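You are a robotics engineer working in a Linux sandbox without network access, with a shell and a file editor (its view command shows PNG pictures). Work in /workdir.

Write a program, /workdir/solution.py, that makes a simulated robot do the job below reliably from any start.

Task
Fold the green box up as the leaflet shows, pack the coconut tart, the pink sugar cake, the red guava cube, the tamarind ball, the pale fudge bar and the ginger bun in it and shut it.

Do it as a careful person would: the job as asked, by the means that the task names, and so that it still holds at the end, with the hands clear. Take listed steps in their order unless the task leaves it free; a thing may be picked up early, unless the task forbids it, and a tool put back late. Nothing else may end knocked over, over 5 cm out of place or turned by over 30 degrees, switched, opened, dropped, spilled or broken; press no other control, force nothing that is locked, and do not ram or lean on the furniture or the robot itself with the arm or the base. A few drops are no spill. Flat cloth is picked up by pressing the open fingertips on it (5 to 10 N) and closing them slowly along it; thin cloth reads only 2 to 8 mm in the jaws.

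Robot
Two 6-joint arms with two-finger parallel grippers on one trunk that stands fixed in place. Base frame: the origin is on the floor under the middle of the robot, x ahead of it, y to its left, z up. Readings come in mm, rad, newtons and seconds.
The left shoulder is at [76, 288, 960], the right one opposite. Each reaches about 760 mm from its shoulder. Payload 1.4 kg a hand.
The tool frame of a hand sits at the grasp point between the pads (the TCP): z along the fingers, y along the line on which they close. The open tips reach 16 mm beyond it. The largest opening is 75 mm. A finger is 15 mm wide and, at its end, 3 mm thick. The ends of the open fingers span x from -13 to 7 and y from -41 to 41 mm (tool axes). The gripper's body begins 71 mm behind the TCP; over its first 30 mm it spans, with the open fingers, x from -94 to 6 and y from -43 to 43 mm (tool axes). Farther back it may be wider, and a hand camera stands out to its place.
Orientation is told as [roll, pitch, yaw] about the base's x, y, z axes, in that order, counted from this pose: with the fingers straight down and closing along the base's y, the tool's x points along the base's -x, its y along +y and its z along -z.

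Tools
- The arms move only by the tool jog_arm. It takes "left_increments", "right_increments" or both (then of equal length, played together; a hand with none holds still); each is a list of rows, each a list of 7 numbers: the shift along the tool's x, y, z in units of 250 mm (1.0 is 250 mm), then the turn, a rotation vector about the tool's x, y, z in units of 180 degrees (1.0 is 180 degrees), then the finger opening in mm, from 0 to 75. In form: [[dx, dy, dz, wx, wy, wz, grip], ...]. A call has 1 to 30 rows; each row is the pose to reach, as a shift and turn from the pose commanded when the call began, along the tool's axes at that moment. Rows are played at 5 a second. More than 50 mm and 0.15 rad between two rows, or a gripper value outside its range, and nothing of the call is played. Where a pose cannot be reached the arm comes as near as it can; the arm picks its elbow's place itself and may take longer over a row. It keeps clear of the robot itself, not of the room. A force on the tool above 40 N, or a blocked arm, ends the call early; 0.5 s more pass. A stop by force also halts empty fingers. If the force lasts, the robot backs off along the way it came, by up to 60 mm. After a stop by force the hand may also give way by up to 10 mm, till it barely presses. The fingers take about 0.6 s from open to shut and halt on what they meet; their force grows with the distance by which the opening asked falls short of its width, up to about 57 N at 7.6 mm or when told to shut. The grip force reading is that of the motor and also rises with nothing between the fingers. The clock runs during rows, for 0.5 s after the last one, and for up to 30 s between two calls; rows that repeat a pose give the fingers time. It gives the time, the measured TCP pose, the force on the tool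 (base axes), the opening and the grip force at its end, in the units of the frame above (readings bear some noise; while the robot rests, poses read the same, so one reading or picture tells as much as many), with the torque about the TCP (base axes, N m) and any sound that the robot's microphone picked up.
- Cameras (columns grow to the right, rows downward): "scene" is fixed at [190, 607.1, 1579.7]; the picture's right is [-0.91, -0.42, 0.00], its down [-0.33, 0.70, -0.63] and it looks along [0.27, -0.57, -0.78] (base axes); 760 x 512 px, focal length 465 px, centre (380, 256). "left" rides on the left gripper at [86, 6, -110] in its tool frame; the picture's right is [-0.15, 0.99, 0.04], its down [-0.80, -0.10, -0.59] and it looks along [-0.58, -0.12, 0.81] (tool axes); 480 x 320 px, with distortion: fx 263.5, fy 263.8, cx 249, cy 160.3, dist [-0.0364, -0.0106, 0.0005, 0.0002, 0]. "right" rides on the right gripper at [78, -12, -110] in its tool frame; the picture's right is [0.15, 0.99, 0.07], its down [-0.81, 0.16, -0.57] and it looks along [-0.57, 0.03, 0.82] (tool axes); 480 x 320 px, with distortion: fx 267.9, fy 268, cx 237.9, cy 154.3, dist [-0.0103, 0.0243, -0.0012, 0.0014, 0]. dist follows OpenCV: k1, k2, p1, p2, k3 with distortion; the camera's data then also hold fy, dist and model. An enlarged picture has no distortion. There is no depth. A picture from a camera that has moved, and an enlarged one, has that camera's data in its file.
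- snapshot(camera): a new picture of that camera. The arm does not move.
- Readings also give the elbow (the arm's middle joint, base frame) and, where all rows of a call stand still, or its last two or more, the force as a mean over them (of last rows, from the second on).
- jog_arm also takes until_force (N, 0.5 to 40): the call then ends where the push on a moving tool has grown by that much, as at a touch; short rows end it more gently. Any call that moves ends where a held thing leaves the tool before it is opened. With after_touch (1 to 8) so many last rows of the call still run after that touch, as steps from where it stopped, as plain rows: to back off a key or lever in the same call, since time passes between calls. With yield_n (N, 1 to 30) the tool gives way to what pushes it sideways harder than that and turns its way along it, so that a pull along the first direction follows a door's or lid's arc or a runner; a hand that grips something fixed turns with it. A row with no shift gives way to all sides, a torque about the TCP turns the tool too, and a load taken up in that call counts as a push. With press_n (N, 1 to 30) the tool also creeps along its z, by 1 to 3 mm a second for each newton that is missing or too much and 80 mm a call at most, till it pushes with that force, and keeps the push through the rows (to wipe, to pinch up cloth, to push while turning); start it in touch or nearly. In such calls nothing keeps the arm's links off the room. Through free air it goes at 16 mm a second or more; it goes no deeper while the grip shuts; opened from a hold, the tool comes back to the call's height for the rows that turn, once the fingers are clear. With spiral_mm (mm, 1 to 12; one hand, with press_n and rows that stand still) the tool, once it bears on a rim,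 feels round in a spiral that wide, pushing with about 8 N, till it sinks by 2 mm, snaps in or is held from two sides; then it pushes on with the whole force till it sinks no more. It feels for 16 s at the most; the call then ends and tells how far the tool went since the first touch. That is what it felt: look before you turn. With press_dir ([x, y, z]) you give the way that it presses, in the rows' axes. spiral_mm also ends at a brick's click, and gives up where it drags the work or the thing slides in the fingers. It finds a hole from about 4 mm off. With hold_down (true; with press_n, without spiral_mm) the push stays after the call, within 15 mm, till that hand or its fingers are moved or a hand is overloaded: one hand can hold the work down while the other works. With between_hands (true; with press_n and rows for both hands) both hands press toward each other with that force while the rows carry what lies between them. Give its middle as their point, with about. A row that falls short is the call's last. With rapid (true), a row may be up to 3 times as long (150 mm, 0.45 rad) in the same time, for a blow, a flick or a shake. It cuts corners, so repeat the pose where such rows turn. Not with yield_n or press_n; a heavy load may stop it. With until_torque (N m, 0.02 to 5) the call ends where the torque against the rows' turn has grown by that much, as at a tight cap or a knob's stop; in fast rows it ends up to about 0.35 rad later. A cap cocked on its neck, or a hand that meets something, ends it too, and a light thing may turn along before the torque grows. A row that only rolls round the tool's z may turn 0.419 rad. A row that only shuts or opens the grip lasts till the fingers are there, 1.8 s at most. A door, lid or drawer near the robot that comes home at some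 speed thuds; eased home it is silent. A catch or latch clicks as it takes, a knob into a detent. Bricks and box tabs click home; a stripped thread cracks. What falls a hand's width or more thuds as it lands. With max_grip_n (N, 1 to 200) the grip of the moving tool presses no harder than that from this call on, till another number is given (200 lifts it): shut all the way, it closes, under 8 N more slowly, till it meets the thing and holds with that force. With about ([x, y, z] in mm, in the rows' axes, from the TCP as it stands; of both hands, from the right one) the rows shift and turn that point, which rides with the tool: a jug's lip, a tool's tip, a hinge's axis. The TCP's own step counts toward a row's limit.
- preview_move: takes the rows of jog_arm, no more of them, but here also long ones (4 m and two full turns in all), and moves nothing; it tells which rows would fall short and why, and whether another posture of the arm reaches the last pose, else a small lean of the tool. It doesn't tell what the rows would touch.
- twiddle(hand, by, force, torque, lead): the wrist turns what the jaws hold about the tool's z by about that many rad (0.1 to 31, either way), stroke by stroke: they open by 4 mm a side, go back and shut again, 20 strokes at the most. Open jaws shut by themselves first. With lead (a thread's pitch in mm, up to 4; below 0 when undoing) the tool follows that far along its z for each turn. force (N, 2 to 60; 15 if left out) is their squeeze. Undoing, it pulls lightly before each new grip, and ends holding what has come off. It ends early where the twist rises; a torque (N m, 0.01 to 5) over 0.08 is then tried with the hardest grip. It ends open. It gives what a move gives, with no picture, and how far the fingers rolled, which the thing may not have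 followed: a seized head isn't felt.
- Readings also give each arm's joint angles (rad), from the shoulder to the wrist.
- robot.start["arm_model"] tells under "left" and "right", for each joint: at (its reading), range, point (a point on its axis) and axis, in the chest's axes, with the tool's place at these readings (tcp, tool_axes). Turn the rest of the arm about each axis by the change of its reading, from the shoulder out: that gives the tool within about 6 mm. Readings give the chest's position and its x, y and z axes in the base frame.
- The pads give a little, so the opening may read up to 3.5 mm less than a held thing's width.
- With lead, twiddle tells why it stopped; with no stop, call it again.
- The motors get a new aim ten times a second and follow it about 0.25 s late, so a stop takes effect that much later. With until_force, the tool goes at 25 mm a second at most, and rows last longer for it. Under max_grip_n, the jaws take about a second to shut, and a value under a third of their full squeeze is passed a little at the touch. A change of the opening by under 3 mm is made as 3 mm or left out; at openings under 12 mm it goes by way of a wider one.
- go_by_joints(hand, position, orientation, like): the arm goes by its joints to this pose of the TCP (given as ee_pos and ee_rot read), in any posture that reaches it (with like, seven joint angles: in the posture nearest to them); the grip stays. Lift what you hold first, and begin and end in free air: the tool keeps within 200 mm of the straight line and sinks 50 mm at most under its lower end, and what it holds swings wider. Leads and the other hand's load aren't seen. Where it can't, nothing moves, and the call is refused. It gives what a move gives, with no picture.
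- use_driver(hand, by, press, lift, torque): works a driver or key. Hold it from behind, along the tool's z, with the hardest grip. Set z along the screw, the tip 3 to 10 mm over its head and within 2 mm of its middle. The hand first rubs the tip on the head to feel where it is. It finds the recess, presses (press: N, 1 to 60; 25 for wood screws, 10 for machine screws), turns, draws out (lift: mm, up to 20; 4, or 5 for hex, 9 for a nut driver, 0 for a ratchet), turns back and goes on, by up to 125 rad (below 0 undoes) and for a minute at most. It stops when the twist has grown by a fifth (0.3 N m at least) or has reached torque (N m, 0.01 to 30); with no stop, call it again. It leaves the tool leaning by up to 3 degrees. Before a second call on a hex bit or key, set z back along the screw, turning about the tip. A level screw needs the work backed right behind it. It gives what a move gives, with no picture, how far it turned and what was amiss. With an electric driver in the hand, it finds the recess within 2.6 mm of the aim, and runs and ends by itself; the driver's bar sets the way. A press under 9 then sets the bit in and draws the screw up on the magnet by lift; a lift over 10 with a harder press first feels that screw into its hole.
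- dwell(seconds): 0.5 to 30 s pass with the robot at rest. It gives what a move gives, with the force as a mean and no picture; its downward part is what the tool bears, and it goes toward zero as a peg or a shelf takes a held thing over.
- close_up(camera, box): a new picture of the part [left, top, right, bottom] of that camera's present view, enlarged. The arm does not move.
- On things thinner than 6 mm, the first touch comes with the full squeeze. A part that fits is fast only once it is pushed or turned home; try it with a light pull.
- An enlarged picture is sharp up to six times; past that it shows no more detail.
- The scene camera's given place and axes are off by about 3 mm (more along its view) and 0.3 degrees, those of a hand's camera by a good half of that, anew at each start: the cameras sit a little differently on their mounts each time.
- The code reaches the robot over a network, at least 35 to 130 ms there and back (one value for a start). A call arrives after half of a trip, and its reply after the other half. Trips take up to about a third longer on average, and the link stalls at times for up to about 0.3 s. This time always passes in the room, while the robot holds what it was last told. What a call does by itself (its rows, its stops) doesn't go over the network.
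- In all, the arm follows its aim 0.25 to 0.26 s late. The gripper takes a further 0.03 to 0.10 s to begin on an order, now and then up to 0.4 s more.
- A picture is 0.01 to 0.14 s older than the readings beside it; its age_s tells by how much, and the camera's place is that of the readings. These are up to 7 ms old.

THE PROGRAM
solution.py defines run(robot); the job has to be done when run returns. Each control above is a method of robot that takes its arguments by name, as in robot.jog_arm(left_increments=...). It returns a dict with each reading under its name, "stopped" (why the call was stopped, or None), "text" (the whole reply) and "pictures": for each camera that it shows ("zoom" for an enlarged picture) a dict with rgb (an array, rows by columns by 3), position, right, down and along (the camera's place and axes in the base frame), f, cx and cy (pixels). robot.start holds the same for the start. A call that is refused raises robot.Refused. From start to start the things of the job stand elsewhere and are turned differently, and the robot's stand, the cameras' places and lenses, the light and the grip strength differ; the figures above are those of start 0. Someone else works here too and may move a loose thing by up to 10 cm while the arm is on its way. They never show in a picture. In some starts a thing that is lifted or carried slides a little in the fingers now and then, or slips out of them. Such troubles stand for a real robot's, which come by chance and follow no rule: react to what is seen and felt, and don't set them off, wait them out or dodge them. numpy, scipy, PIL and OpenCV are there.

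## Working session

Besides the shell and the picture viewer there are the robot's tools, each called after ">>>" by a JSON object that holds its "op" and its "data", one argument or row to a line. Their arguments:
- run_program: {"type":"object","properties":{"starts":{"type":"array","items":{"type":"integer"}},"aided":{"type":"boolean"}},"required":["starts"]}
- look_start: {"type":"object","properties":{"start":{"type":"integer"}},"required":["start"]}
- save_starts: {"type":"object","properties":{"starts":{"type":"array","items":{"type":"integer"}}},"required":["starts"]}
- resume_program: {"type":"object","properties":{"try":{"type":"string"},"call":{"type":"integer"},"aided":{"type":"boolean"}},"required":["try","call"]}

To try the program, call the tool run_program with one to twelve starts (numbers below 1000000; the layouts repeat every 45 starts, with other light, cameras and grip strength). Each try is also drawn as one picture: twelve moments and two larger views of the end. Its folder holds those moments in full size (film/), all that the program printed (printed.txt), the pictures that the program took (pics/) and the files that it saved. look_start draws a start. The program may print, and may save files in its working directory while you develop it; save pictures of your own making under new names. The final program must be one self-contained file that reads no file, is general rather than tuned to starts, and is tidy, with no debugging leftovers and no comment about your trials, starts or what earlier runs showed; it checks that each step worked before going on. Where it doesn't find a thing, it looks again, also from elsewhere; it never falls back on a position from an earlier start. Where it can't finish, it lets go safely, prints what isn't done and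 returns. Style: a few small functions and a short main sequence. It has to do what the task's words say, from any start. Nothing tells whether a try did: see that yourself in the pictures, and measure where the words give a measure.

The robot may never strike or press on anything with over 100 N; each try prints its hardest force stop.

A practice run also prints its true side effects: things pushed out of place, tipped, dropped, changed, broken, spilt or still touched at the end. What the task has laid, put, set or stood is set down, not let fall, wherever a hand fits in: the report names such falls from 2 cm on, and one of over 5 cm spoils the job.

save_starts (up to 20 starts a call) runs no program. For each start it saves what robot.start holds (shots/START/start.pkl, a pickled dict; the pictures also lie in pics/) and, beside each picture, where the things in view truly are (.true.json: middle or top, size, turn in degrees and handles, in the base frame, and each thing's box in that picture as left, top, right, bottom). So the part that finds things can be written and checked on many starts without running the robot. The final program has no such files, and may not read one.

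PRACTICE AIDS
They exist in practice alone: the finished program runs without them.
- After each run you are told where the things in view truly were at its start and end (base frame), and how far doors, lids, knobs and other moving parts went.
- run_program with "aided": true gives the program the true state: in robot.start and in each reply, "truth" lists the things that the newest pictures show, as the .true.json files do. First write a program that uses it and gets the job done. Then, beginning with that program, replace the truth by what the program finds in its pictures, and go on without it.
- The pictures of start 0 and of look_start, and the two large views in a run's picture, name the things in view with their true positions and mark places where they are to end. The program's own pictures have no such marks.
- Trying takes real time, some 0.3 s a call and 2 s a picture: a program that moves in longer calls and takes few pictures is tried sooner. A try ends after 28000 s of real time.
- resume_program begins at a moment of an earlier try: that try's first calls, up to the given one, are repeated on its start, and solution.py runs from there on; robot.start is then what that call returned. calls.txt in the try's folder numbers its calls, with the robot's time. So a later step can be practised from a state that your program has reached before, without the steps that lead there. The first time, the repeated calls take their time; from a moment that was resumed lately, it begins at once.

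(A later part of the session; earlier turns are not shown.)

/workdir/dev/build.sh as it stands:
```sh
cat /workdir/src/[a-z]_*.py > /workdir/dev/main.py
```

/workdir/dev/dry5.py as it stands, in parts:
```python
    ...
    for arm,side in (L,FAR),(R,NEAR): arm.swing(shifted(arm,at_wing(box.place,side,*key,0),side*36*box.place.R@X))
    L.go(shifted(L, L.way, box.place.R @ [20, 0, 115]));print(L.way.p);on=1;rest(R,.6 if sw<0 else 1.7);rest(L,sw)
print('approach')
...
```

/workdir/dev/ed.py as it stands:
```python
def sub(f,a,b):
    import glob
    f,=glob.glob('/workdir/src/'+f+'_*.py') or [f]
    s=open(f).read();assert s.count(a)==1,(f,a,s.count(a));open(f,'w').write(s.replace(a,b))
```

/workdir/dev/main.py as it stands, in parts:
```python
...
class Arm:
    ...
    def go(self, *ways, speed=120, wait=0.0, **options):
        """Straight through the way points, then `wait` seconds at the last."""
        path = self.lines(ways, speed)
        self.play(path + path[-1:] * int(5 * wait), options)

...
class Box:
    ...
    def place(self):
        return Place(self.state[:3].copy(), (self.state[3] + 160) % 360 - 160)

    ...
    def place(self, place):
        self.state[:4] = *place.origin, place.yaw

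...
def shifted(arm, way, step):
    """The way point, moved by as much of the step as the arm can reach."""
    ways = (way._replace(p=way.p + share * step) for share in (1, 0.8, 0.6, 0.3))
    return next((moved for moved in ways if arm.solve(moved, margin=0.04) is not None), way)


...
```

```bash
cd /workdir/dev && cat > /tmp/e.py <<'EOF'
from ed import sub
sub('g', """for *angles, off in back] for arm, side in hands.items()), 4)
""", """for *angles, off in back] for arm, side in hands.items()), 4)
    left.go(shifted(left, left.way, place.R @ [20, 0, 115]))  # higher than a lid that has sprung back
""")
EOF
PYTHONPATH=. python /tmp/e.py && sh build.sh && sed -i 's/^    on=1;rest(R/    L.go(shifted(L, L.way, box.place.R @ [20, 0, 115]));print(L.way.p);on=1;rest(R/' dry5.py && python dry5.py 3 | grep -v ^right
```

```text
[404.94497622 379.18227906 984.59626894]
left | 18 | 69 flap [-97.  67. 228.] | 69 flap [-122.   77.  228.]
[404.94497622 379.18227906 984.59626894]
left | 11
[390.74256806 385.50559857 983.80816436]
left | 19 | 67 flap [ 88.  74. 235.] | 67 flap [ 59.  67. 232.] | 67 lid [ 30.  63. 229.] | 66 lid [  1.  61. 227.] | 68 flap [-26.  62. 225.] | 65 flap [-53.  66. 224.] | 61 flap [-79.  71. 224.] | 59 flap [-103.   79.  223.] | 59 flap [-126.   88.  224.] | 66 flap [-148.   98.  224.]
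[390.74256806 385.50559857 983.80816436]
left | 12
approach
left | 28 | 67 flap [ 10.  47. 196.] | 61 flap [ 18.  52. 194.] | 55 flap [ 26.  56. 192.] | 49 flap [ 35.  60. 190.] | 43 flap [ 44.  64. 188.] | 37 flap [ 52.  68. 185.] | 32 flap [ 61.  72. 183.] | 30 flap [ 70.  76. 180.] | 29 flap [ 79.  79. 178.] | 30 flap [ 88.  82. 176.] | 28 far wing [ 98.  86. 174.] | 25 far wing [107.  88. 172.] | 24 far wing [117.  91. 171.] | 23 far wing [126.  94. 170.] | 23 far wing [136.  97. 170.] | 25 far wing [146. 100. 170.] | 31 far wing [157. 103. 171.] | 39 far wing [167. 107. 172.] | 48 far wing [172. 108. 156.] | 50 far wing [171. 108. 128.]
```

```bash
cd /workdir && sh dev/build.sh && cp dev/main.py solution.py && cd dev && timeout 300 python dry2.py 7 | tail -n 13 && rm -rf /tmp/src_175 && cp -r ../src /tmp/src_175
```

```text
get_bearings 46 {}
sides_up 102 {'z': (20, 'sides_up:924>fold_up:853'), 'plate': (32, 'fold_up:845>catch:815')}
ears_in 46 {'z': (29, 'ears_in:995>hold_down:963'), 'hands': (33, 'ears_in:998>ear_in:981'), 'plate': (32, 'ears_in:995>hold_down:962')}
front_wall_up 22 {}
front_wall_over 44 {}
back_wall_up 12 {}
wings_up 92 {}
flap_in 53 {'z': (34, 'flap_in:1203>fold_up:853')}
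set_down 11 {}
pack 117 {}
lid_over 9 {}
shut 194 {'plate': (22, 'shut:1617>wings_in:1570')}
```

>>> {"op": "run_program", "data": {
  "starts": [168,162,35,36,37,38,39,40,41,42,43,44]
}}

```text
start 168: the program ran to its end; ended at 1766 s after 854 calls; force stops 0; side effects: none; picture: runs/175_start168/film.png
truly, at the start (base frame, mm): green box middle [312.0, 288.0, 741.0], turned -33.0 degrees; coconut tart middle [416.0, -68.0, 754.0], turned -46.0 degrees; green box inside top [313.0, 289.0, 743.0], turned -33.0 degrees; pink sugar cake middle [391.0, 12.0, 755.0], turned 38.0 degrees; red guava cube middle [299.0, -24.0, 757.0], turned -84.0 degrees; tamarind ball middle [329.0, -73.0, 758.0], turned -94.0 degrees; pale fudge bar middle [242.0, -107.0, 755.0], turned -63.0 degrees; ginger bun middle [225.0, -34.0, 755.0], turned 129.0 degrees; green box right front ear middle [362.0, 130.0, 741.0], turned to 0.0 degrees (shut 90.0, open 0.0); green box right side middle [420.0, 218.0, 741.0], turned to 0.0 degrees (shut 90.0, open 0.0); green box front wall middle [256.0, 202.0, 741.0], turned to -0.0 degrees (shut 90.0, open 0.0); green box wall top middle [242.0, 181.0, 741.0], turned to -0.0 degrees (shut 90.0, open 0.0); green box inner wall middle [229.0, 160.0, 741.0], turned to 0.0 degrees (shut 90.0, open 0.0); green box right back ear middle [476.0, 303.0, 741.0], turned to 0.0 degrees (shut 90.0, open 0.0); green box back wall middle [369.0, 374.0, 741.0], turned to -0.0 degrees (shut 90.0, open 0.0); baking tray middle [311.0, -63.0, 744.0], turned 107.0 degrees
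truly, at the end (base frame, mm): green box middle [420.0, 195.0, 741.0], turned 66.0 degrees; coconut tart middle [441.0, 190.0, 753.0], turned 42.0 degrees; green box inside top [418.0, 195.0, 743.0], turned 66.0 degrees; pink sugar cake middle [414.0, 135.0, 754.0], turned 125.0 degrees; red guava cube middle [465.0, 245.0, 756.0], turned -65.0 degrees; tamarind ball middle [362.0, 158.0, 757.0], turned -19.0 degrees; pale fudge bar middle [412.0, 266.0, 754.0], turned -61.0 degrees; ginger bun middle [386.0, 219.0, 754.0], turned 168.0 degrees; green box right back ear middle [382.0, 302.0, 763.0], turned to 89.4 degrees (shut 90.0, open 0.0); green box back wall middle [345.0, 228.0, 763.0], turned to 88.2 degrees (shut 90.0, open 0.0); green box right side middle [463.0, 292.0, 763.0], turned to 90.0 degrees (shut 90.0, open 0.0); green box lid middle [414.0, 197.0, 781.0], turned to 94.4 degrees (shut 90.0, open 0.0); green box left back ear middle [315.0, 151.0, 763.0], turned to 91.1 degrees (shut 90.0, open 0.0); green box wall top middle [491.0, 163.0, 785.0], turned to 81.0 degrees (shut 90.0, open 0.0); green box lid flap middle [481.0, 167.0, 761.0], turned to 98.6 degrees (shut 90.0, open 0.0); green box inner wall middle [488.0, 164.0, 765.0], turned to 97.9 degrees (shut 90.0, open 0.0)
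truly, parts that move: green box right front ear turns from 90 (shut) to 0 (open) degrees: 0 at the start, -27.6 to 149.1 on the way, 89.6 at the end; green box right side turns from 90 (shut) to 0 (open) degrees: 0 at the start, 0 to 147.5 on the way, 90 at the end; green box front wall turns from 90 (shut) to 0 (open) degrees: -0 at the start, -0.8 to 91.1 on the way, 89.4 at the end; green box wall top turns from 90 (shut) to 0 (open) degrees: -0 at the start, -0.1 to 98.6 on the way, 81 at the end; green box inner wall turns from 90 (shut) to 0 (open) degrees: 0 at the start, 0 to 110.6 on the way, 97.9 at the end; green box right back ear turns from 90 (shut) to 0 (open) degrees: 0 at the start, -27.8 to 149.2 on the way, 89.4 at the end; green box back wall turns from 90 (shut) to 0 (open) degrees: -0 at the start, -0.9 to 88.2 on the way, 88.2 at the end; green box left back ear turns from 90 (shut) to 0 (open) degrees: 0 at the start, -5.1 to 149.6 on the way, 91.1 at the end
The box is folded, packed and shut.

start 162: the program ran to its end; ended at 1852 s after 897 calls; force stops 0; side effects: none; picture: runs/175_start162/film.png
truly, at the start (base frame, mm): green box middle [456.0, 75.0, 737.0], turned -29.0 degrees; coconut tart middle [515.0, -246.0, 750.0], turned 124.0 degrees; green box inside top [457.0, 76.0, 739.0], turned -29.0 degrees; pink sugar cake middle [527.0, -412.0, 752.0], turned 109.0 degrees; red guava cube middle [513.0, -318.0, 753.0], turned -102.0 degrees; tamarind ball middle [453.0, -316.0, 753.0], turned -151.0 degrees; pale fudge bar middle [437.0, -249.0, 750.0], turned -109.0 degrees; ginger bun middle [426.0, -389.0, 752.0], turned -50.0 degrees; green box left front ear middle [294.0, 44.0, 737.0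], turned to 0.0 degrees (shut 90.0, open 0.0); green box wall top middle [395.0, -38.0, 737.0], turned to -0.0 degrees (shut 90.0, open 0.0); green box left side middle [344.0, 136.0, 737.0], turned to 0.0 degrees (shut 90.0, open 0.0); green box inner wall middle [383.0, -59.0, 737.0], turned to 0.0 degrees (shut 90.0, open 0.0); green box front wall middle [407.0, -16.0, 737.0], turned to -0.0 degrees (shut 90.0, open 0.0); green box left back ear middle [393.0, 226.0, 737.0], turned to 0.0 degrees (shut 90.0, open 0.0); baking tray middle [485.0, -329.0, 740.0], turned -9.0 degrees; green box right front ear middle [518.0, -79.0, 737.0], turned to 0.0 degrees (shut 90.0, open 0.0)
truly, at the end (base frame, mm): green box middle [426.0, 203.0, 737.0], turned 67.0 degrees; coconut tart middle [370.0, 161.0, 749.0], turned -121.0 degrees; green box inside top [424.0, 204.0, 739.0], turned 67.0 degrees; pink sugar cake middle [420.0, 141.0, 751.0], turned -154.0 degrees; red guava cube middle [466.0, 248.0, 752.0], turned 27.0 degrees; tamarind ball middle [382.0, 218.0, 752.0], turned -23.0 degrees; pale fudge bar middle [412.0, 274.0, 749.0], turned -60.0 degrees; ginger bun middle [449.0, 197.0, 751.0], turned 82.0 degrees; green box right back ear middle [386.0, 310.0, 759.0], turned to 89.4 degrees (shut 90.0, open 0.0); green box back wall middle [350.0, 236.0, 759.0], turned to 87.9 degrees (shut 90.0, open 0.0); green box right lid wing middle [462.0, 299.0, 761.0], turned to 87.5 degrees (shut 90.0, open 0.0); green box right side middle [468.0, 301.0, 759.0], turned to 89.9 degrees (shut 90.0, open 0.0); green box lid middle [420.0, 206.0, 777.0], turned to 94.6 degrees (shut 90.0, open 0.0); baking tray middle [488.0, -330.0, 740.0], turned -9.0 degrees;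 green box left back ear middle [322.0, 158.0, 759.0], turned to 90.7 degrees (shut 90.0, open 0.0); green box wall top middle [498.0, 172.0, 781.0], turned to 80.2 degrees (shut 90.0, open 0.0)
truly, parts that move: green box left front ear turns from 90 (shut) to 0 (open) degrees: 0 at the start, -1.3 to 148.7 on the way, 89.5 at the end; green box wall top turns from 90 (shut) to 0 (open) degrees: -0 at the start, -0.1 to 98.7 on the way, 80.2 at the end; green box left side turns from 90 (shut) to 0 (open) degrees: 0 at the start, 0 to 135.3 on the way, 89.6 at the end; green box inner wall turns from 90 (shut) to 0 (open) degrees: 0 at the start, 0 to 111.4 on the way, 98.7 at the end; green box front wall turns from 90 (shut) to 0 (open) degrees: -0 at the start, -2 to 91.1 on the way, 89.4 at the end; green box left back ear turns from 90 (shut) to 0 (open) degrees: 0 at the start, -1.3 to 149.1 on the way, 90.7 at the end; green box right front ear turns from 90 (shut) to 0 (open) degrees: 0 at the start, -27.2 to 150.3 on the way, 89.6 at the end; green box back wall turns from 90 (shut) to 0 (open) degrees: -0 at the start, -0.9 to 89.9 on the way, 87.9 at the end
The box is folded, packed and shut.

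start 35: the program ran to its end; ended at 1789 s after 852 calls; force stops 3, the hardest at 42 N; side effects: none; picture: runs/175_start35/film.png
truly, at the start (base frame, mm): green box middle [377.0, 209.0, 742.0], turned 28.0 degrees; coconut tart middle [319.0, -170.0, 754.0], turned -7.0 degrees; green box inside top [377.0, 210.0, 744.0], turned 28.0 degrees; pink sugar cake middle [468.0, -98.0, 756.0], turned -68.0 degrees; red guava cube middle [391.0, -162.0, 758.0], turned 108.0 degrees; tamarind ball middle [411.0, -234.0, 759.0], turned 75.0 degrees; pale fudge bar middle [346.0, -231.0, 756.0], turned -65.0 degrees; ginger bun middle [487.0, -175.0, 756.0], turned 3.0 degrees; green box left front ear middle [314.0, 56.0, 742.0], turned to 0.0 degrees (shut 90.0, open 0.0); green box left side middle [264.0, 148.0, 742.0], turned to 0.0 degrees (shut 90.0, open 0.0); green box front wall middle [426.0, 117.0, 742.0], turned to -0.0 degrees (shut 90.0, open 0.0); green box wall top middle [437.0, 95.0, 742.0], turned to -0.0 degrees (shut 90.0, open 0.0); green box inner wall middle [449.0, 74.0, 742.0], turned to 0.0 degrees (shut 90.0, open 0.0); green box left back ear middle [216.0, 239.0, 742.0], turned to 0.0 degrees (shut 90.0, open 0.0); baking tray middle [404.0, -184.0, 745.0], turned 113.0 degrees; green box back wall middle [329.0, 300.0, 742.0], turned to -0.0 degrees (shut 90.0, open 0.0)
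truly, at the end (base frame, mm): green box middle [422.0, 213.0, 742.0], turned 67.0 degrees; coconut tart middle [382.0, 229.0, 753.0], turned 80.0 degrees; green box inside top [421.0, 214.0, 744.0], turned 67.0 degrees; pink sugar cake middle [455.0, 261.0, 755.0], turned 27.0 degrees; red guava cube middle [354.0, 179.0, 757.0], turned -152.0 degrees; tamarind ball middle [402.0, 281.0, 758.0], turned -173.0 degrees; pale fudge bar middle [411.0, 153.0, 754.0], turned 25.0 degrees; ginger bun middle [431.0, 205.0, 755.0], turned 108.0 degrees; green box right back ear middle [382.0, 319.0, 764.0], turned to 89.4 degrees (shut 90.0, open 0.0); green box back wall middle [346.0, 245.0, 764.0], turned to 88.0 degrees (shut 90.0, open 0.0); green box right lid wing middle [459.0, 309.0, 765.0], turned to 87.5 degrees (shut 90.0, open 0.0); green box right side middle [464.0, 311.0, 764.0], turned to 90.2 degrees (shut 90.0, open 0.0); green box lid middle [416.0, 216.0, 782.0], turned to 94.6 degrees (shut 90.0, open 0.0); green box left back ear middle [318.0, 168.0, 764.0], turned to 90.7 degrees (shut 90.0, open 0.0); baking tray middle [405.0, -183.0, 745.0], turned 113.0 degrees; green box wall top middle [494.0, 182.0, 786.0], turned to 80.8 degrees (shut 90.0, open 0.0)
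truly, parts that move: green box left front ear turns from 90 (shut) to 0 (open) degrees: 0 at the start, -0.4 to 148.8 on the way, 89.5 at the end; green box left side turns from 90 (shut) to 0 (open) degrees: 0 at the start, 0 to 133.9 on the way, 89.6 at the end; green box front wall turns from 90 (shut) to 0 (open) degrees: -0 at the start, -1.1 to 91 on the way, 89.4 at the end; green box wall top turns from 90 (shut) to 0 (open) degrees: -0 at the start, -0.1 to 98.6 on the way, 80.8 at the end; green box inner wall turns from 90 (shut) to 0 (open) degrees: 0 at the start, 0 to 110.6 on the way, 98.1 at the end; green box left back ear turns from 90 (shut) to 0 (open) degrees: 0 at the start, -0.7 to 149.1 on the way, 90.7 at the end; green box back wall turns from 90 (shut) to 0 (open) degrees: -0 at the start, -0.5 to 90.5 on the way, 88 at the end; green box left lid wing turns from 90 (shut) to 0 (open) degrees: 0 at the start, 0 to 98.1 on the way, 87.4 at the end
The box is folded, packed and shut.

start 36: the program ran to its end; ended at 1933 s after 939 calls; force stops 0; side effects: none; picture: runs/175_start36/film.png
truly, at the start (base frame, mm): green box middle [384.0, 104.0, 732.0], turned 1.0 degrees; coconut tart middle [454.0, -250.0, 745.0], turned -74.0 degrees; green box inside top [384.0, 106.0, 733.0], turned 1.0 degrees; pink sugar cake middle [428.0, -175.0, 746.0], turned -107.0 degrees; red guava cube middle [397.0, -269.0, 746.0], turned -114.0 degrees; tamarind ball middle [343.0, -227.0, 748.0], turned 67.0 degrees; pale fudge bar middle [293.0, -319.0, 745.0], turned -48.0 degrees; ginger bun middle [292.0, -235.0, 747.0], turned 114.0 degrees; green box left front ear middle [259.0, -4.0, 732.0], turned to 0.0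 degrees (shut 90.0, open 0.0); green box left side middle [256.0, 101.0, 732.0], turned to 0.0 degrees (shut 90.0, open 0.0); green box front wall middle [387.0, 1.0, 732.0], turned to -0.0 degrees (shut 90.0, open 0.0); green box wall top middle [387.0, -24.0, 732.0], turned to -0.0 degrees (shut 90.0, open 0.0); green box inner wall middle [388.0, -48.0, 732.0], turned to 0.0 degrees (shut 90.0, open 0.0); baking tray middle [362.0, -243.0, 734.0], turned 118.0 degrees; green box left back ear middle [254.0, 204.0, 732.0], turned to 0.0 degrees (shut 90.0, open 0.0); green box back wall middle [381.0, 207.0, 732.0], turned to -0.0 degrees (shut 90.0, open 0.0)
truly, at the end (base frame, mm): green box middle [408.0, 222.0, 732.0], turned 67.0 degrees; coconut tart middle [453.0, 263.0, 744.0], turned 45.0 degrees; green box inside top [407.0, 222.0, 733.0], turned 67.0 degrees; pink sugar cake middle [349.0, 186.0, 745.0], turned -63.0 degrees; red guava cube middle [374.0, 235.0, 745.0], turned 34.0 degrees; tamarind ball middle [396.0, 282.0, 747.0], turned 166.0 degrees; pale fudge bar middle [427.0, 210.0, 744.0], turned 124.0 degrees; ginger bun middle [406.0, 159.0, 746.0], turned -161.0 degrees; green box right back ear middle [369.0, 328.0, 753.0], turned to 90.0 degrees (shut 90.0, open 0.0); green box back wall middle [334.0, 254.0, 753.0], turned to 90.6 degrees (shut 90.0, open 0.0); green box right lid wing middle [447.0, 317.0, 755.0], turned to 87.5 degrees (shut 90.0, open 0.0); green box lid middle [404.0, 224.0, 771.0], turned to 92.0 degrees (shut 90.0, open 0.0); green box right side middle [451.0, 320.0, 753.0], turned to 89.9 degrees (shut 90.0, open 0.0); baking tray middle [362.0, -243.0, 734.0], turned 118.0 degrees; green box left back ear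 middle [306.0, 176.0, 753.0], turned to 93.7 degrees (shut 90.0, open 0.0); green box wall top middle [481.0, 191.0, 775.0], turned to 80.3 degrees (shut 90.0, open 0.0)
truly, parts that move: green box left front ear turns from 90 (shut) to 0 (open) degrees: 0 at the start, -7.2 to 150 on the way, 89.5 at the end; green box left side turns from 90 (shut) to 0 (open) degrees: 0 at the start, 0 to 139.4 on the way, 89.5 at the end; green box front wall turns from 90 (shut) to 0 (open) degrees: -0 at the start, -1.3 to 91.1 on the way, 89.4 at the end; green box wall top turns from 90 (shut) to 0 (open) degrees: -0 at the start, -0.1 to 98.7 on the way, 80.3 at the end; green box inner wall turns from 90 (shut) to 0 (open) degrees: 0 at the start, 0 to 108.6 on the way, 98.7 at the end; green box left back ear turns from 90 (shut) to 0 (open) degrees: 0 at the start, -7.5 to 148.6 on the way, 93.7 at the end; green box back wall turns from 90 (shut) to 0 (open) degrees: -0 at the start, -0.6 to 90.6 on the way, 90.6 at the end; green box left lid wing turns from 90 (shut) to 0 (open) degrees: 0 at the start, 0 to 97.7 on the way, 87.4 at the end
The box is folded, packed and shut.

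start 37: the program ran to its end; ended at 1764 s after 857 calls; force stops 1, the hardest at 40 N; side effects: none; picture: runs/175_start37/film.png
truly, at the start (base frame, mm): green box middle [428.0, 214.0, 749.0], turned -26.0 degrees; coconut tart middle [549.0, -143.0, 761.0], turned -165.0 degrees; green box inside top [429.0, 215.0, 751.0], turned -26.0 degrees; pink sugar cake middle [440.0, -269.0, 763.0], turned 68.0 degrees; red guava cube middle [463.0, -113.0, 765.0], turned 55.0 degrees; tamarind ball middle [491.0, -194.0, 765.0], turned 86.0 degrees; pale fudge bar middle [513.0, -82.0, 761.0], turned -59.0 degrees; ginger bun middle [398.0, -204.0, 763.0], turned 158.0 degrees; green box inner wall middle [362.0, 76.0, 749.0], turned to 0.0 degrees (shut 90.0, open 0.0); green box wall top middle [373.0, 98.0, 749.0], turned to -0.0 degrees (shut 90.0, open 0.0); green box front wall middle [383.0, 121.0, 749.0], turned to -0.0 degrees (shut 90.0, open 0.0); green box left front ear middle [267.0, 174.0, 749.0], turned to 0.0 degrees (shut 90.0, open 0.0); green box left side middle [312.0, 269.0, 749.0], turned to 0.0 degrees (shut 90.0, open 0.0); green box right front ear middle [498.0, 64.0, 749.0], turned to 0.0 degrees (shut 90.0, open 0.0); green box right side middle [543.0, 159.0, 749.0], turned to 0.0 degrees (shut 90.0, open 0.0); green box back wall middle [472.0, 307.0, 749.0], turned to -0.0 degrees (shut 90.0, open 0.0)
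truly, at the end (base frame, mm): green box middle [417.0, 209.0, 749.0], turned 65.0 degrees; coconut tart middle [441.0, 203.0, 760.0], turned -63.0 degrees; green box inside top [416.0, 210.0, 751.0], turned 65.0 degrees; pink sugar cake middle [384.0, 229.0, 762.0], turned 122.0 degrees; red guava cube middle [360.0, 171.0, 764.0], turned 116.0 degrees; tamarind ball middle [465.0, 253.0, 764.0], turned -172.0 degrees; pale fudge bar middle [418.0, 148.0, 760.0], turned 125.0 degrees; ginger bun middle [414.0, 280.0, 762.0], turned -106.0 degrees; green box right back ear middle [381.0, 317.0, 771.0], turned to 89.4 degrees (shut 90.0, open 0.0); green box back wall middle [343.0, 244.0, 771.0], turned to 88.0 degrees (shut 90.0, open 0.0); green box right lid wing middle [457.0, 304.0, 772.0], turned to 87.5 degrees (shut 90.0, open 0.0); green box right side middle [462.0, 306.0, 771.0], turned to 89.9 degrees (shut 90.0, open 0.0); green box lid middle [411.0, 212.0, 789.0], turned to 94.6 degrees (shut 90.0, open 0.0); green box left back ear middle [312.0, 168.0, 771.0], turned to 90.8 degrees (shut 90.0, open 0.0); green box wall top middle [489.0, 176.0, 793.0], turned to 80.5 degrees (shut 90.0, open 0.0); green box lid flap middle [478.0, 181.0, 768.0], turned to 98.6 degrees (shut 90.0, open 0.0)
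truly, parts that move: green box inner wall turns from 90 (shut) to 0 (open) degrees: 0 at the start, 0 to 111.2 on the way, 98.4 at the end; green box wall top turns from 90 (shut) to 0 (open) degrees: -0 at the start, -0.1 to 98.5 on the way, 80.5 at the end; green box front wall turns from 90 (shut) to 0 (open) degrees: -0 at the start, -2.8 to 91.1 on the way, 89.4 at the end; green box left front ear turns from 90 (shut) to 0 (open) degrees: 0 at the start, -1.5 to 148.2 on the way, 89.5 at the end; green box left side turns from 90 (shut) to 0 (open) degrees: 0 at the start, 0 to 133.4 on the way, 89.6 at the end; green box right front ear turns from 90 (shut) to 0 (open) degrees: 0 at the start, -25.2 to 148.5 on the way, 89.6 at the end; green box right side turns from 90 (shut) to 0 (open) degrees: 0 at the start, 0 to 146.9 on the way, 89.9 at the end; green box back wall turns from 90 (shut) to 0 (open) degrees: -0 at the start, -0.8 to 90 on the way, 88 at the end
shut: left hand out of reach, approached as far as the arm can: row 1 (row 1: the arm can't take that pose from this posture; short by 0.0 mm and 0.052 rad)
The box is folded, packed and shut.

start 38: the program ran to its end; ended at 305 s after 165 calls; force stops 0; side effects: none; picture: runs/175_start38/film.png
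truly, at the start (base frame, mm): green box middle [487.0, -33.0, 749.0], turned 19.0 degrees; coconut tart middle [537.0, -287.0, 762.0], turned 80.0 degrees; green box inside top [487.0, -31.0, 751.0], turned 19.0 degrees; pink sugar cake middle [628.0, -408.0, 763.0], turned 151.0 degrees; red guava cube middle [576.0, -371.0, 764.0], turned 16.0 degrees; tamarind ball middle [517.0, -388.0, 766.0], turned 89.0 degrees; pale fudge bar middle [484.0, -339.0, 762.0], turned 9.0 degrees; ginger bun middle [554.0, -455.0, 764.0], turned -37.0 degrees; green box left back ear middle [333.0, 23.0, 749.0], turned to 0.0 degrees (shut 90.0, open 0.0); green box left side middle [366.0, -74.0, 749.0], turned to 0.0 degrees (shut 90.0, open 0.0); green box left lid wing middle [310.0, 123.0, 749.0], turned to 0.0 degrees (shut 90.0, open 0.0); green box left front ear middle [400.0, -174.0, 749.0], turned to 0.0 degrees (shut 90.0, open 0.0); green box back wall middle [454.0, 65.0, 749.0], turned to -0.0 degrees (shut 90.0, open 0.0); green box lid middle [423.0, 158.0, 749.0], turned to 0.0 degrees (shut 90.0, open 0.0); green box front wall middle [520.0, -131.0, 749.0], turned to -0.0 degrees (shut 90.0, open 0.0); green box wall top middle [528.0, -154.0, 749.0], turned to -0.0 degrees (shut 90.0, open 0.0)
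truly, at the end (base frame, mm): green box middle [487.0, -33.0, 749.0], turned 19.0 degrees; coconut tart middle [537.0, -287.0, 762.0], turned 80.0 degrees; green box inside top [487.0, -31.0, 751.0], turned 19.0 degrees; pink sugar cake middle [628.0, -408.0, 763.0], turned 151.0 degrees; red guava cube middle [576.0, -371.0, 764.0], turned 16.0 degrees; tamarind ball middle [517.0, -388.0, 766.0], turned 89.0 degrees; pale fudge bar middle [484.0, -339.0, 762.0], turned 9.0 degrees; ginger bun middle [554.0, -455.0, 764.0], turned -37.0 degrees; green box lid flap middle [393.0, 247.0, 749.0], turned to 0.0 degrees (shut 90.0, open 0.0); green box left front ear middle [400.0, -174.0, 749.0], turned to 0.0 degrees (shut 90.0, open 0.0); baking tray middle [549.0, -378.0, 752.0], turned 39.0 degrees; green box lid middle [423.0, 158.0, 749.0], turned to 0.0 degrees (shut 90.0, open 0.0); green box left lid wing middle [310.0, 123.0, 749.0], turned to 0.0 degrees (shut 90.0, open 0.0); green box right lid wing middle [534.0, 199.0, 749.0], turned to 0.0 degrees (shut 90.0, open 0.0); green box inner wall middle [536.0, -177.0, 749.0], turned to 0.0 degrees (shut 90.0, open 0.0); green box left side middle [366.0, -74.0, 749.0], turned to 0.0 degrees (shut 90.0, open 0.0)
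truly, parts that move: green box left back ear turns from 90 (shut) to 0 (open) degrees: 0 at the start, 0 to 0 on the way, 0 at the end; green box left side turns from 90 (shut) to 0 (open) degrees: 0 at the start, 0 to 0 on the way, 0 at the end; green box left lid wing turns from 90 (shut) to 0 (open) degrees: 0 at the start, 0 to 0 on the way, 0 at the end; green box left front ear turns from 90 (shut) to 0 (open) degrees: 0 at the start, 0 to 0 on the way, 0 at the end; green box back wall turns from 90 (shut) to 0 (open) degrees: -0 at the start, -0 to -0 on the way, -0 at the end; green box lid turns from 90 (shut) to 0 (open) degrees: 0 at the start, 0 to 0 on the way, 0 at the end; green box front wall turns from 90 (shut) to 0 (open) degrees: -0 at the start, -0 to -0 on the way, -0 at the end; green box wall top turns from 90 (shut) to 0 (open) degrees: -0 at the start, -0 to -0 on the way, -0 at the end
sides_up: the left hand cannot reach its work
sides_up: the left hand cannot reach its work
sides_up: the left hand cannot reach its work
sides_up: the left hand cannot reach its work
sides_up: the left hand cannot reach its work
sides_up: the left hand cannot reach its work
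Not done: sides_up, ears_in, front_wall_up, front_wall_over, back_wall_up, wings_up, flap_in, set_down, pack, lid_over, shut

start 39: the program ran to its end; ended at 1791 s after 868 calls; force stops 0; side effects: none; picture: runs/175_start39/film.png
truly, at the start (base frame, mm): green box middle [467.0, 214.0, 742.0], turned 14.0 degrees; coconut tart middle [524.0, -98.0, 754.0], turned -163.0 degrees; green box inside top [466.0, 215.0, 743.0], turned 14.0 degrees; pink sugar cake middle [457.0, -124.0, 757.0], turned 113.0 degrees; red guava cube middle [462.0, -203.0, 758.0], turned 108.0 degrees; tamarind ball middle [537.0, -177.0, 758.0], turned -126.0 degrees; pale fudge bar middle [545.0, -245.0, 755.0], turned 131.0 degrees; ginger bun middle [482.0, -294.0, 756.0], turned -9.0 degrees; green box left front ear middle [367.0, 81.0, 742.0], turned to 0.0 degrees (shut 90.0, open 0.0); green box left side middle [342.0, 184.0, 742.0], turned to 0.0 degrees (shut 90.0, open 0.0); green box front wall middle [491.0, 113.0, 742.0], turned to -0.0 degrees (shut 90.0, open 0.0); green box wall top middle [497.0, 89.0, 742.0], turned to -0.0 degrees (shut 90.0, open 0.0); green box inner wall middle [502.0, 65.0, 742.0], turned to 0.0 degrees (shut 90.0, open 0.0); green box left back ear middle [319.0, 284.0, 742.0], turned to 0.0 degrees (shut 90.0, open 0.0); green box back wall middle [443.0, 314.0, 742.0], turned to -0.0 degrees (shut 90.0, open 0.0); green box left lid wing middle [304.0, 384.0, 742.0], turned to 0.0 degrees (shut 90.0, open 0.0)
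truly, at the end (base frame, mm): green box middle [422.0, 205.0, 742.0], turned 67.0 degrees; coconut tart middle [442.0, 193.0, 753.0], turned -67.0 degrees; green box inside top [420.0, 205.0, 743.0], turned 67.0 degrees; pink sugar cake middle [361.0, 167.0, 756.0], turned -150.0 degrees; red guava cube middle [403.0, 274.0, 757.0], turned -149.0 degrees; tamarind ball middle [420.0, 138.0, 757.0], turned -10.0 degrees; pale fudge bar middle [462.0, 254.0, 754.0], turned -62.0 degrees; ginger bun middle [382.0, 220.0, 755.0], turned 114.0 degrees; green box right back ear middle [383.0, 311.0, 764.0], turned to 91.4 degrees (shut 90.0, open 0.0); green box back wall middle [347.0, 237.0, 764.0], turned to 90.0 degrees (shut 90.0, open 0.0); green box right lid wing middle [459.0, 300.0, 766.0], turned to 87.4 degrees (shut 90.0, open 0.0); green box right side middle [464.0, 303.0, 764.0], turned to 89.3 degrees (shut 90.0, open 0.0); green box lid middle [417.0, 207.0, 782.0], turned to 92.1 degrees (shut 90.0, open 0.0); green box left back ear middle [318.0, 159.0, 764.0], turned to 90.9 degrees (shut 90.0, open 0.0); green box wall top middle [494.0, 174.0, 786.0], turned to 80.6 degrees (shut 90.0, open 0.0); green box lid flap middle [485.0, 178.0, 762.0], turned to 97.3 degrees (shut 90.0, open 0.0)
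truly, parts that move: green box left front ear turns from 90 (shut) to 0 (open) degrees: 0 at the start, -0.8 to 148.7 on the way, 89.5 at the end; green box left side turns from 90 (shut) to 0 (open) degrees: 0 at the start, 0 to 131.9 on the way, 89.3 at the end; green box front wall turns from 90 (shut) to 0 (open) degrees: -0 at the start, -4.5 to 91.3 on the way, 89.4 at the end; green box wall top turns from 90 (shut) to 0 (open) degrees: -0 at the start, -0.1 to 98.7 on the way, 80.6 at the end; green box inner wall turns from 90 (shut) to 0 (open) degrees: 0 at the start, 0 to 111.1 on the way, 98.3 at the end; green box left back ear turns from 90 (shut) to 0 (open) degrees: 0 at the start, -0.9 to 148.5 on the way, 90.9 at the end; green box back wall turns from 90 (shut) to 0 (open) degrees: -0 at the start, -1 to 90.4 on the way, 90 at the end; green box left lid wing turns from 90 (shut) to 0 (open) degrees: 0 at the start, 0 to 97.2 on the way, 87.4 at the end
The box is folded, packed and shut.

start 40: the program ran to its end; ended at 670 s after 318 calls; force stops 0; side effects: none; picture: runs/175_start40/film.png
truly, at the start (base frame, mm): green box middle [376.0, 213.0, 748.0], turned 46.0 degrees; coconut tart middle [514.0, -97.0, 761.0], turned -86.0 degrees; green box inside top [374.0, 214.0, 750.0], turned 46.0 degrees; pink sugar cake middle [502.0, -30.0, 763.0], turned -120.0 degrees; red guava cube middle [463.0, -113.0, 764.0], turned -155.0 degrees; tamarind ball middle [419.0, -58.0, 766.0], turned -118.0 degrees; pale fudge bar middle [364.0, -127.0, 762.0], turned 41.0 degrees; ginger bun middle [361.0, -64.0, 762.0], turned 100.0 degrees; green box left side middle [287.0, 120.0, 748.0], turned to 0.0 degrees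 (shut 90.0, open 0.0); green box left front ear middle [363.0, 48.0, 748.0], turned to 0.0 degrees (shut 90.0, open 0.0); green box left back ear middle [213.0, 191.0, 748.0], turned to 0.0 degrees (shut 90.0, open 0.0); green box front wall middle [450.0, 141.0, 748.0], turned to -0.0 degrees (shut 90.0, open 0.0); green box back wall middle [301.0, 284.0, 748.0], turned to -0.0 degrees (shut 90.0, open 0.0); green box wall top middle [468.0, 124.0, 748.0], turned to -0.0 degrees (shut 90.0, open 0.0); green box left lid wing middle [146.0, 269.0, 748.0], turned to 0.0 degrees (shut 90.0, open 0.0); green box inner wall middle [486.0, 107.0, 748.0], turned to 0.0 degrees (shut 90.0, open 0.0)
truly, at the end (base frame, mm): green box middle [382.0, 220.0, 748.0], turned 47.0 degrees; coconut tart middle [514.0, -97.0, 761.0], turned -86.0 degrees; green box inside top [381.0, 222.0, 750.0], turned 47.0 degrees; pink sugar cake middle [502.0, -30.0, 763.0], turned -120.0 degrees; red guava cube middle [463.0, -113.0, 764.0], turned -155.0 degrees; tamarind ball middle [419.0, -58.0, 766.0], turned -118.0 degrees; pale fudge bar middle [364.0, -127.0, 762.0], turned 41.0 degrees; ginger bun middle [361.0, -64.0, 762.0], turned 100.0 degrees; green box right lid wing middle [316.0, 447.0, 748.0], turned to 0.0 degrees (shut 90.0, open 0.0); green box lid middle [236.0, 359.0, 748.0], turned to 0.0 degrees (shut 90.0, open 0.0); green box back wall middle [307.0, 292.0, 748.0], turned to -0.0 degrees (shut 90.0, open 0.0); green box right back ear middle [396.0, 384.0, 748.0], turned to 0.1 degrees (shut 90.0, open 0.0); green box lid flap middle [168.0, 423.0, 748.0], turned to 0.0 degrees (shut 90.0, open 0.0); green box right side middle [471.0, 313.0, 748.0], turned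 to 0.0 degrees (shut 90.0, open 0.0); green box left lid wing middle [153.0, 275.0, 748.0], turned to 0.0 degrees (shut 90.0, open 0.0); green box left back ear middle [221.0, 199.0, 756.0], turned to 0.0 degrees (shut 90.0, open 0.0)
truly, parts that move: green box left side turns from 90 (shut) to 0 (open) degrees: 0 at the start, 0 to 44.1 on the way, 20.4 at the end; green box left front ear turns from 90 (shut) to 0 (open) degrees: 0 at the start, 0 to 0 on the way, 0 at the end; green box left back ear turns from 90 (shut) to 0 (open) degrees: 0 at the start, 0 to 0 on the way, 0 at the end; green box front wall turns from 90 (shut) to 0 (open) degrees: -0 at the start, -0 to 0.1 on the way, 0 at the end; green box back wall turns from 90 (shut) to 0 (open) degrees: -0 at the start, -0 to -0 on the way, -0 at the end; green box wall top turns from 90 (shut) to 0 (open) degrees: -0 at the start, -0 to -0 on the way, -0 at the end; green box left lid wing turns from 90 (shut) to 0 (open) degrees: 0 at the start, 0 to 0 on the way, 0 at the end; green box inner wall turns from 90 (shut) to 0 (open) degrees: 0 at the start, 0 to 0 on the way, -0 at the end
sides_up: left hand out of reach, approached as far as the arm can: row 3 (row 3: the arm would meet the robot's body; short by 8.0 mm and 0.035 rad)
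sides_up: left hand out of reach, approached as far as the arm can: row 3 (row 3: the arm would meet the robot's body; short by 8.0 mm and 0.035 rad)
sides_up: left hand out of reach, approached as far as the arm can: row 3 (row 3: the arm would meet the robot's body; short by 7.0 mm and 0.035 rad)
sides_up: left hand out of reach, approached as far as the arm can: row 3 (row 3: the arm would meet the robot's body; short by 5.0 mm and 0.017 rad)
sides_up: left hand out of reach, approached as far as the arm can: row 3 (row 3: the arm would meet the robot's body; short by 6.0 mm and 0.017 rad)
sides_up: left hand out of reach, approached as far as the arm can: row 3 (row 3: the arm would meet the robot's body; short by 7.0 mm and 0.017 rad)
Not done: sides_up, ears_in, front_wall_up, front_wall_over, back_wall_up, wings_up, flap_in, set_down, pack, lid_over, shut

start 41: the program ran to its end; ended at 1936 s after 923 calls; force stops 2, the hardest at 54 N; side effects: none; picture: runs/175_start41/film.png
truly, at the start (base frame, mm): green box middle [353.0, 186.0, 739.0], turned 23.0 degrees; coconut tart middle [520.0, -203.0, 752.0], turned 65.0 degrees; green box inside top [352.0, 187.0, 741.0], turned 23.0 degrees; pink sugar cake middle [379.0, -258.0, 753.0], turned 156.0 degrees; red guava cube middle [444.0, -240.0, 753.0], turned -13.0 degrees; tamarind ball middle [420.0, -180.0, 755.0], turned -89.0 degrees; pale fudge bar middle [523.0, -121.0, 753.0], turned -70.0 degrees; ginger bun middle [364.0, -190.0, 753.0], turned -156.0 degrees; green box left front ear middle [276.0, 39.0, 739.0], turned to 0.0 degrees (shut 90.0, open 0.0); green box left side middle [235.0, 136.0, 739.0], turned to 0.0 degrees (shut 90.0, open 0.0); green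 box front wall middle [393.0, 91.0, 739.0], turned to -0.0 degrees (shut 90.0, open 0.0); green box wall top middle [403.0, 68.0, 739.0], turned to -0.0 degrees (shut 90.0, open 0.0); green box inner wall middle [412.0, 45.0, 739.0], turned to 0.0 degrees (shut 90.0, open 0.0); green box left back ear middle [195.0, 230.0, 739.0], turned to 0.0 degrees (shut 90.0, open 0.0); baking tray middle [454.0, -201.0, 742.0], turned -73.0 degrees; green box back wall middle [312.0, 281.0, 739.0], turned to -0.0 degrees (shut 90.0, open 0.0)
truly, at the end (base frame, mm): green box middle [418.0, 203.0, 739.0], turned 65.0 degrees; coconut tart middle [434.0, 198.0, 751.0], turned 172.0 degrees; green box inside top [417.0, 204.0, 741.0], turned 65.0 degrees; pink sugar cake middle [411.0, 141.0, 752.0], turned -55.0 degrees; red guava cube middle [358.0, 167.0, 752.0], turned 119.0 degrees; tamarind ball middle [384.0, 223.0, 754.0], turned 17.0 degrees; pale fudge bar middle [459.0, 245.0, 752.0], turned 26.0 degrees; ginger bun middle [407.0, 275.0, 752.0], turned -58.0 degrees; green box right back ear middle [382.0, 311.0, 761.0], turned to 89.4 degrees (shut 90.0, open 0.0); green box back wall middle [344.0, 238.0, 761.0], turned to 88.1 degrees (shut 90.0, open 0.0); green box right lid wing middle [458.0, 298.0, 762.0], turned to 87.5 degrees (shut 90.0, open 0.0); green box right side middle [463.0, 300.0, 761.0], turned to 90.1 degrees (shut 90.0, open 0.0); green box lid middle [413.0, 206.0, 779.0], turned to 94.5 degrees (shut 90.0, open 0.0); green box left back ear middle [313.0, 161.0, 761.0], turned to 90.8 degrees (shut 90.0, open 0.0); baking tray middle [454.0, -201.0, 742.0], turned -73.0 degrees; green box wall top middle [490.0, 170.0, 783.0], turned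 to 80.6 degrees (shut 90.0, open 0.0)
truly, parts that move: green box left front ear turns from 90 (shut) to 0 (open) degrees: 0 at the start, -1.5 to 142.3 on the way, 89.5 at the end; green box left side turns from 90 (shut) to 0 (open) degrees: 0 at the start, 0 to 135.5 on the way, 89.6 at the end; green box front wall turns from 90 (shut) to 0 (open) degrees: -0 at the start, -1.3 to 91 on the way, 89.4 at the end; green box wall top turns from 90 (shut) to 0 (open) degrees: -0 at the start, -0.1 to 98.5 on the way, 80.6 at the end; green box inner wall turns from 90 (shut) to 0 (open) degrees: 0 at the start, 0 to 111 on the way, 98.3 at the end; green box left back ear turns from 90 (shut) to 0 (open) degrees: 0 at the start, -1.6 to 151.5 on the way, 90.8 at the end; green box back wall turns from 90 (shut) to 0 (open) degrees: -0 at the start, -0.8 to 88.1 on the way, 88.1 at the end; green box right front ear turns from 90 (shut) to 0 (open) degrees: 0 at the start, -27.8 to 147.1 on the way, 89.6 at the end
sides_up: stopped in row 3 (left hand): the arm was blocked; the commanded pose is now the measured one
look: the box does not look as it should
The box is folded, packed and shut.

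start 42: the program ran to its end; ended at 1404 s after 670 calls; force stops 0; side effects: none; picture: runs/175_start42/film.png
truly, at the start (base frame, mm): green box middle [352.0, 337.0, 741.0], turned -9.0 degrees; coconut tart middle [558.0, -88.0, 754.0], turned -101.0 degrees; green box inside top [352.0, 338.0, 743.0], turned -9.0 degrees; pink sugar cake middle [496.0, -24.0, 755.0], turned 177.0 degrees; red guava cube middle [509.0, -134.0, 756.0], turned -61.0 degrees; tamarind ball middle [472.0, -78.0, 758.0], turned 22.0 degrees; pale fudge bar middle [484.0, -205.0, 754.0], turned 165.0 degrees; ginger bun middle [408.0, -153.0, 755.0], turned -8.0 degrees; green box inner wall middle [328.0, 186.0, 741.0], turned to 0.0 degrees (shut 90.0, open 0.0); green box wall top middle [332.0, 210.0, 741.0], turned to -0.0 degrees (shut 90.0, open 0.0); green box front wall middle [336.0, 235.0, 741.0], turned to -0.0 degrees (shut 90.0, open 0.0); green box left front ear middle [209.0, 253.0, 741.0], turned to 0.0 degrees (shut 90.0, open 0.0); green box right front ear middle [462.0, 213.0, 741.0], turned to 0.0 degrees (shut 90.0, open 0.0); green box left side middle [226.0, 357.0, 741.0], turned to 0.0 degrees (shut 90.0, open 0.0); green box right side middle [479.0, 317.0, 741.0], turned to 0.0 degrees (shut 90.0, open 0.0); baking tray middle [493.0, -112.0, 744.0], turned 145.0 degrees
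truly, at the end (base frame, mm): green box middle [371.0, 168.0, 741.0], turned 0.0 degrees; coconut tart middle [558.0, -88.0, 754.0], turned -101.0 degrees; green box inside top [371.0, 170.0, 743.0], turned 0.0 degrees; pink sugar cake middle [496.0, -24.0, 755.0], turned 177.0 degrees; red guava cube middle [509.0, -134.0, 756.0], turned -61.0 degrees; tamarind ball middle [472.0, -78.0, 758.0], turned 22.0 degrees; pale fudge bar middle [484.0, -205.0, 754.0], turned 165.0 degrees; ginger bun middle [408.0, -153.0, 755.0], turned -8.0 degrees; green box lid flap middle [370.0, 397.0, 870.0], turned to 95.6 degrees (shut 90.0, open 0.0); green box left lid wing middle [259.0, 340.0, 824.0], turned to 53.8 degrees (shut 90.0, open 0.0); green box lid middle [370.0, 347.0, 812.0], turned to -0.3 degrees (shut 90.0, open 0.0); green box right lid wing middle [483.0, 342.0, 824.0], turned to 51.1 degrees (shut 90.0, open 0.0); green box left back ear middle [288.0, 247.0, 763.0], turned to 88.0 degrees (shut 90.0, open 0.0); green box back wall middle [371.0, 268.0, 754.0], turned to 36.4 degrees (shut 90.0, open 0.0); green box right back ear middle [453.0, 248.0, 763.0], turned to 87.6 degrees (shut 90.0, open 0.0); green box left side middle [264.0, 168.0, 763.0], turned to 88.6 degrees (shut 90.0, open 0.0)
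truly, parts that move: green box inner wall turns from 90 (shut) to 0 (open) degrees: 0 at the start, 0 to 111.4 on the way, 98.7 at the end; green box wall top turns from 90 (shut) to 0 (open) degrees: -0 at the start, -0.1 to 98.6 on the way, 80.2 at the end; green box front wall turns from 90 (shut) to 0 (open) degrees: -0 at the start, -0.4 to 90.8 on the way, 89.4 at the end; green box left front ear turns from 90 (shut) to 0 (open) degrees: 0 at the start, -1.7 to 147.1 on the way, 89.5 at the end; green box right front ear turns from 90 (shut) to 0 (open) degrees: 0 at the start, -31 to 150.2 on the way, 89.6 at the end; green box left side turns from 90 (shut) to 0 (open) degrees: 0 at the start, 0 to 135.6 on the way, 88.6 at the end; green box right side turns from 90 (shut) to 0 (open) degrees: 0 at the start, 0 to 148.7 on the way, 90 at the end; green box left back ear turns from 90 (shut) to 0 (open) degrees: 0 at the start, -1.8 to 150 on the way, 88 at the end
set_down: the back wall does not stay up
set_down: the back wall does not stay up
set_down: the back wall does not stay up
set_down: the back wall does not stay up
set_down: the back wall does not stay up
set_down: the back wall does not stay up
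Not done: set_down, pack, lid_over, shut

start 43: the program ran to its end; ended at 300 s after 127 calls; force stops 0; side effects: none; picture: runs/175_start43/film.png
truly, at the start (base frame, mm): green box middle [381.0, 201.0, 742.0], turned -3.0 degrees; coconut tart middle [410.0, -196.0, 754.0], turned 173.0 degrees; green box inside top [381.0, 203.0, 743.0], turned -3.0 degrees; pink sugar cake middle [490.0, -192.0, 755.0], turned -12.0 degrees; red guava cube middle [421.0, -126.0, 758.0], turned 174.0 degrees; tamarind ball middle [519.0, -110.0, 758.0], turned -84.0 degrees; pale fudge bar middle [420.0, -66.0, 755.0], turned 171.0 degrees; ginger bun middle [514.0, -34.0, 755.0], turned 44.0 degrees; green box front wall middle [376.0, 98.0, 742.0], turned to -0.0 degrees (shut 90.0, open 0.0); green box wall top middle [375.0, 73.0, 742.0], turned to -0.0 degrees (shut 90.0, open 0.0); green box left side middle [253.0, 207.0, 742.0], turned to 0.0 degrees (shut 90.0, open 0.0); green box inner wall middle [374.0, 48.0, 742.0], turned to 0.0 degrees (shut 90.0, open 0.0); green box left front ear middle [248.0, 102.0, 742.0], turned to 0.0 degrees (shut 90.0, open 0.0); green box back wall middle [386.0, 304.0, 742.0], turned to -0.0 degrees (shut 90.0, open 0.0); green box right side middle [509.0, 195.0, 742.0], turned to 0.0 degrees (shut 90.0, open 0.0); green box right front ear middle [504.0, 89.0, 742.0], turned to 0.0 degrees (shut 90.0, open 0.0)
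truly, at the end (base frame, mm): green box middle [381.0, 201.0, 742.0], turned -3.0 degrees; coconut tart middle [410.0, -196.0, 754.0], turned 173.0 degrees; green box inside top [381.0, 203.0, 743.0], turned -3.0 degrees; pink sugar cake middle [490.0, -192.0, 755.0], turned -12.0 degrees; red guava cube middle [421.0, -126.0, 758.0], turned 174.0 degrees; tamarind ball middle [519.0, -110.0, 758.0], turned -84.0 degrees; pale fudge bar middle [420.0, -66.0, 755.0], turned 171.0 degrees; ginger bun middle [514.0, -34.0, 755.0], turned 44.0 degrees; green box left lid wing middle [273.0, 410.0, 742.0], turned to 0.0 degrees (shut 90.0, open 0.0); green box lid middle [391.0, 402.0, 742.0], turned to 0.0 degrees (shut 90.0, open 0.0); green box left back ear middle [258.0, 310.0, 742.0], turned to 0.0 degrees (shut 90.0, open 0.0); green box back wall middle [386.0, 304.0, 742.0], turned to -0.0 degrees (shut 90.0, open 0.0); green box lid flap middle [395.0, 495.0, 742.0], turned to 0.0 degrees (shut 90.0, open 0.0); green box left side middle [253.0, 207.0, 742.0], turned to 0.0 degrees (shut 90.0, open 0.0); green box right lid wing middle [509.0, 399.0, 742.0], turned to 0.0 degrees (shut 90.0, open 0.0); green box right back ear middle [514.0, 297.0, 742.0], turned to 0.0 degrees (shut 90.0, open 0.0)
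truly, parts that move: green box front wall turns from 90 (shut) to 0 (open) degrees: -0 at the start, -0 to -0 on the way, -0 at the end; green box wall top turns from 90 (shut) to 0 (open) degrees: -0 at the start, -0 to -0 on the way, -0 at the end; green box left side turns from 90 (shut) to 0 (open) degrees: 0 at the start, 0 to 0 on the way, 0 at the end; green box inner wall turns from 90 (shut) to 0 (open) degrees: 0 at the start, 0 to 0 on the way, 0 at the end; green box left front ear turns from 90 (shut) to 0 (open) degrees: 0 at the start, 0 to 0 on the way, 0 at the end; green box back wall turns from 90 (shut) to 0 (open) degrees: -0 at the start, -0 to -0 on the way, -0 at the end; green box right side turns from 90 (shut) to 0 (open) degrees: 0 at the start, 0 to 0 on the way, 0 at the end; green box right front ear turns from 90 (shut) to 0 (open) degrees: 0 at the start, 0 to 0 on the way, 0 at the end
get_bearings: the box is not to be seen
get_bearings: the box is not to be seen
get_bearings: the box is not to be seen
get_bearings: the box is not to be seen
get_bearings: the box is not to be seen
get_bearings: the box is not to be seen
Not done: get_bearings, sides_up, ears_in, front_wall_up, front_wall_over, back_wall_up, wings_up, flap_in, set_down, pack, lid_over, shut

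start 44: the program ran to its end; ended at 1865 s after 894 calls; force stops 3, the hardest at 45 N; side effects: none; picture: runs/175_start44/film.png
truly, at the start (base frame, mm): green box middle [401.0, 140.0, 737.0], turned -5.0 degrees; coconut tart middle [464.0, -101.0, 749.0], turned -146.0 degrees; green box inside top [401.0, 141.0, 738.0], turned -5.0 degrees; pink sugar cake middle [473.0, -274.0, 752.0], turned -129.0 degrees; red guava cube middle [369.0, -225.0, 752.0], turned -137.0 degrees; tamarind ball middle [451.0, -215.0, 754.0], turned -141.0 degrees; pale fudge bar middle [375.0, -139.0, 750.0], turned 82.0 degrees; ginger bun middle [381.0, -313.0, 751.0], turned 87.0 degrees; green box left front ear middle [264.0, 46.0, 737.0], turned to 0.0 degrees (shut 90.0, open 0.0); green box front wall middle [392.0, 37.0, 737.0], turned to -0.0 degrees (shut 90.0, open 0.0); green box wall top middle [389.0, 12.0, 737.0], turned to -0.0 degrees (shut 90.0, open 0.0); green box left side middle [273.0, 151.0, 737.0], turned to 0.0 degrees (shut 90.0, open 0.0); green box inner wall middle [387.0, -12.0, 737.0], turned to 0.0 degrees (shut 90.0, open 0.0); baking tray middle [424.0, -202.0, 739.0], turned 3.0 degrees; green box left back ear middle [282.0, 253.0, 737.0], turned to 0.0 degrees (shut 90.0, open 0.0); green box back wall middle [410.0, 242.0, 737.0], turned to -0.0 degrees (shut 90.0, open 0.0)
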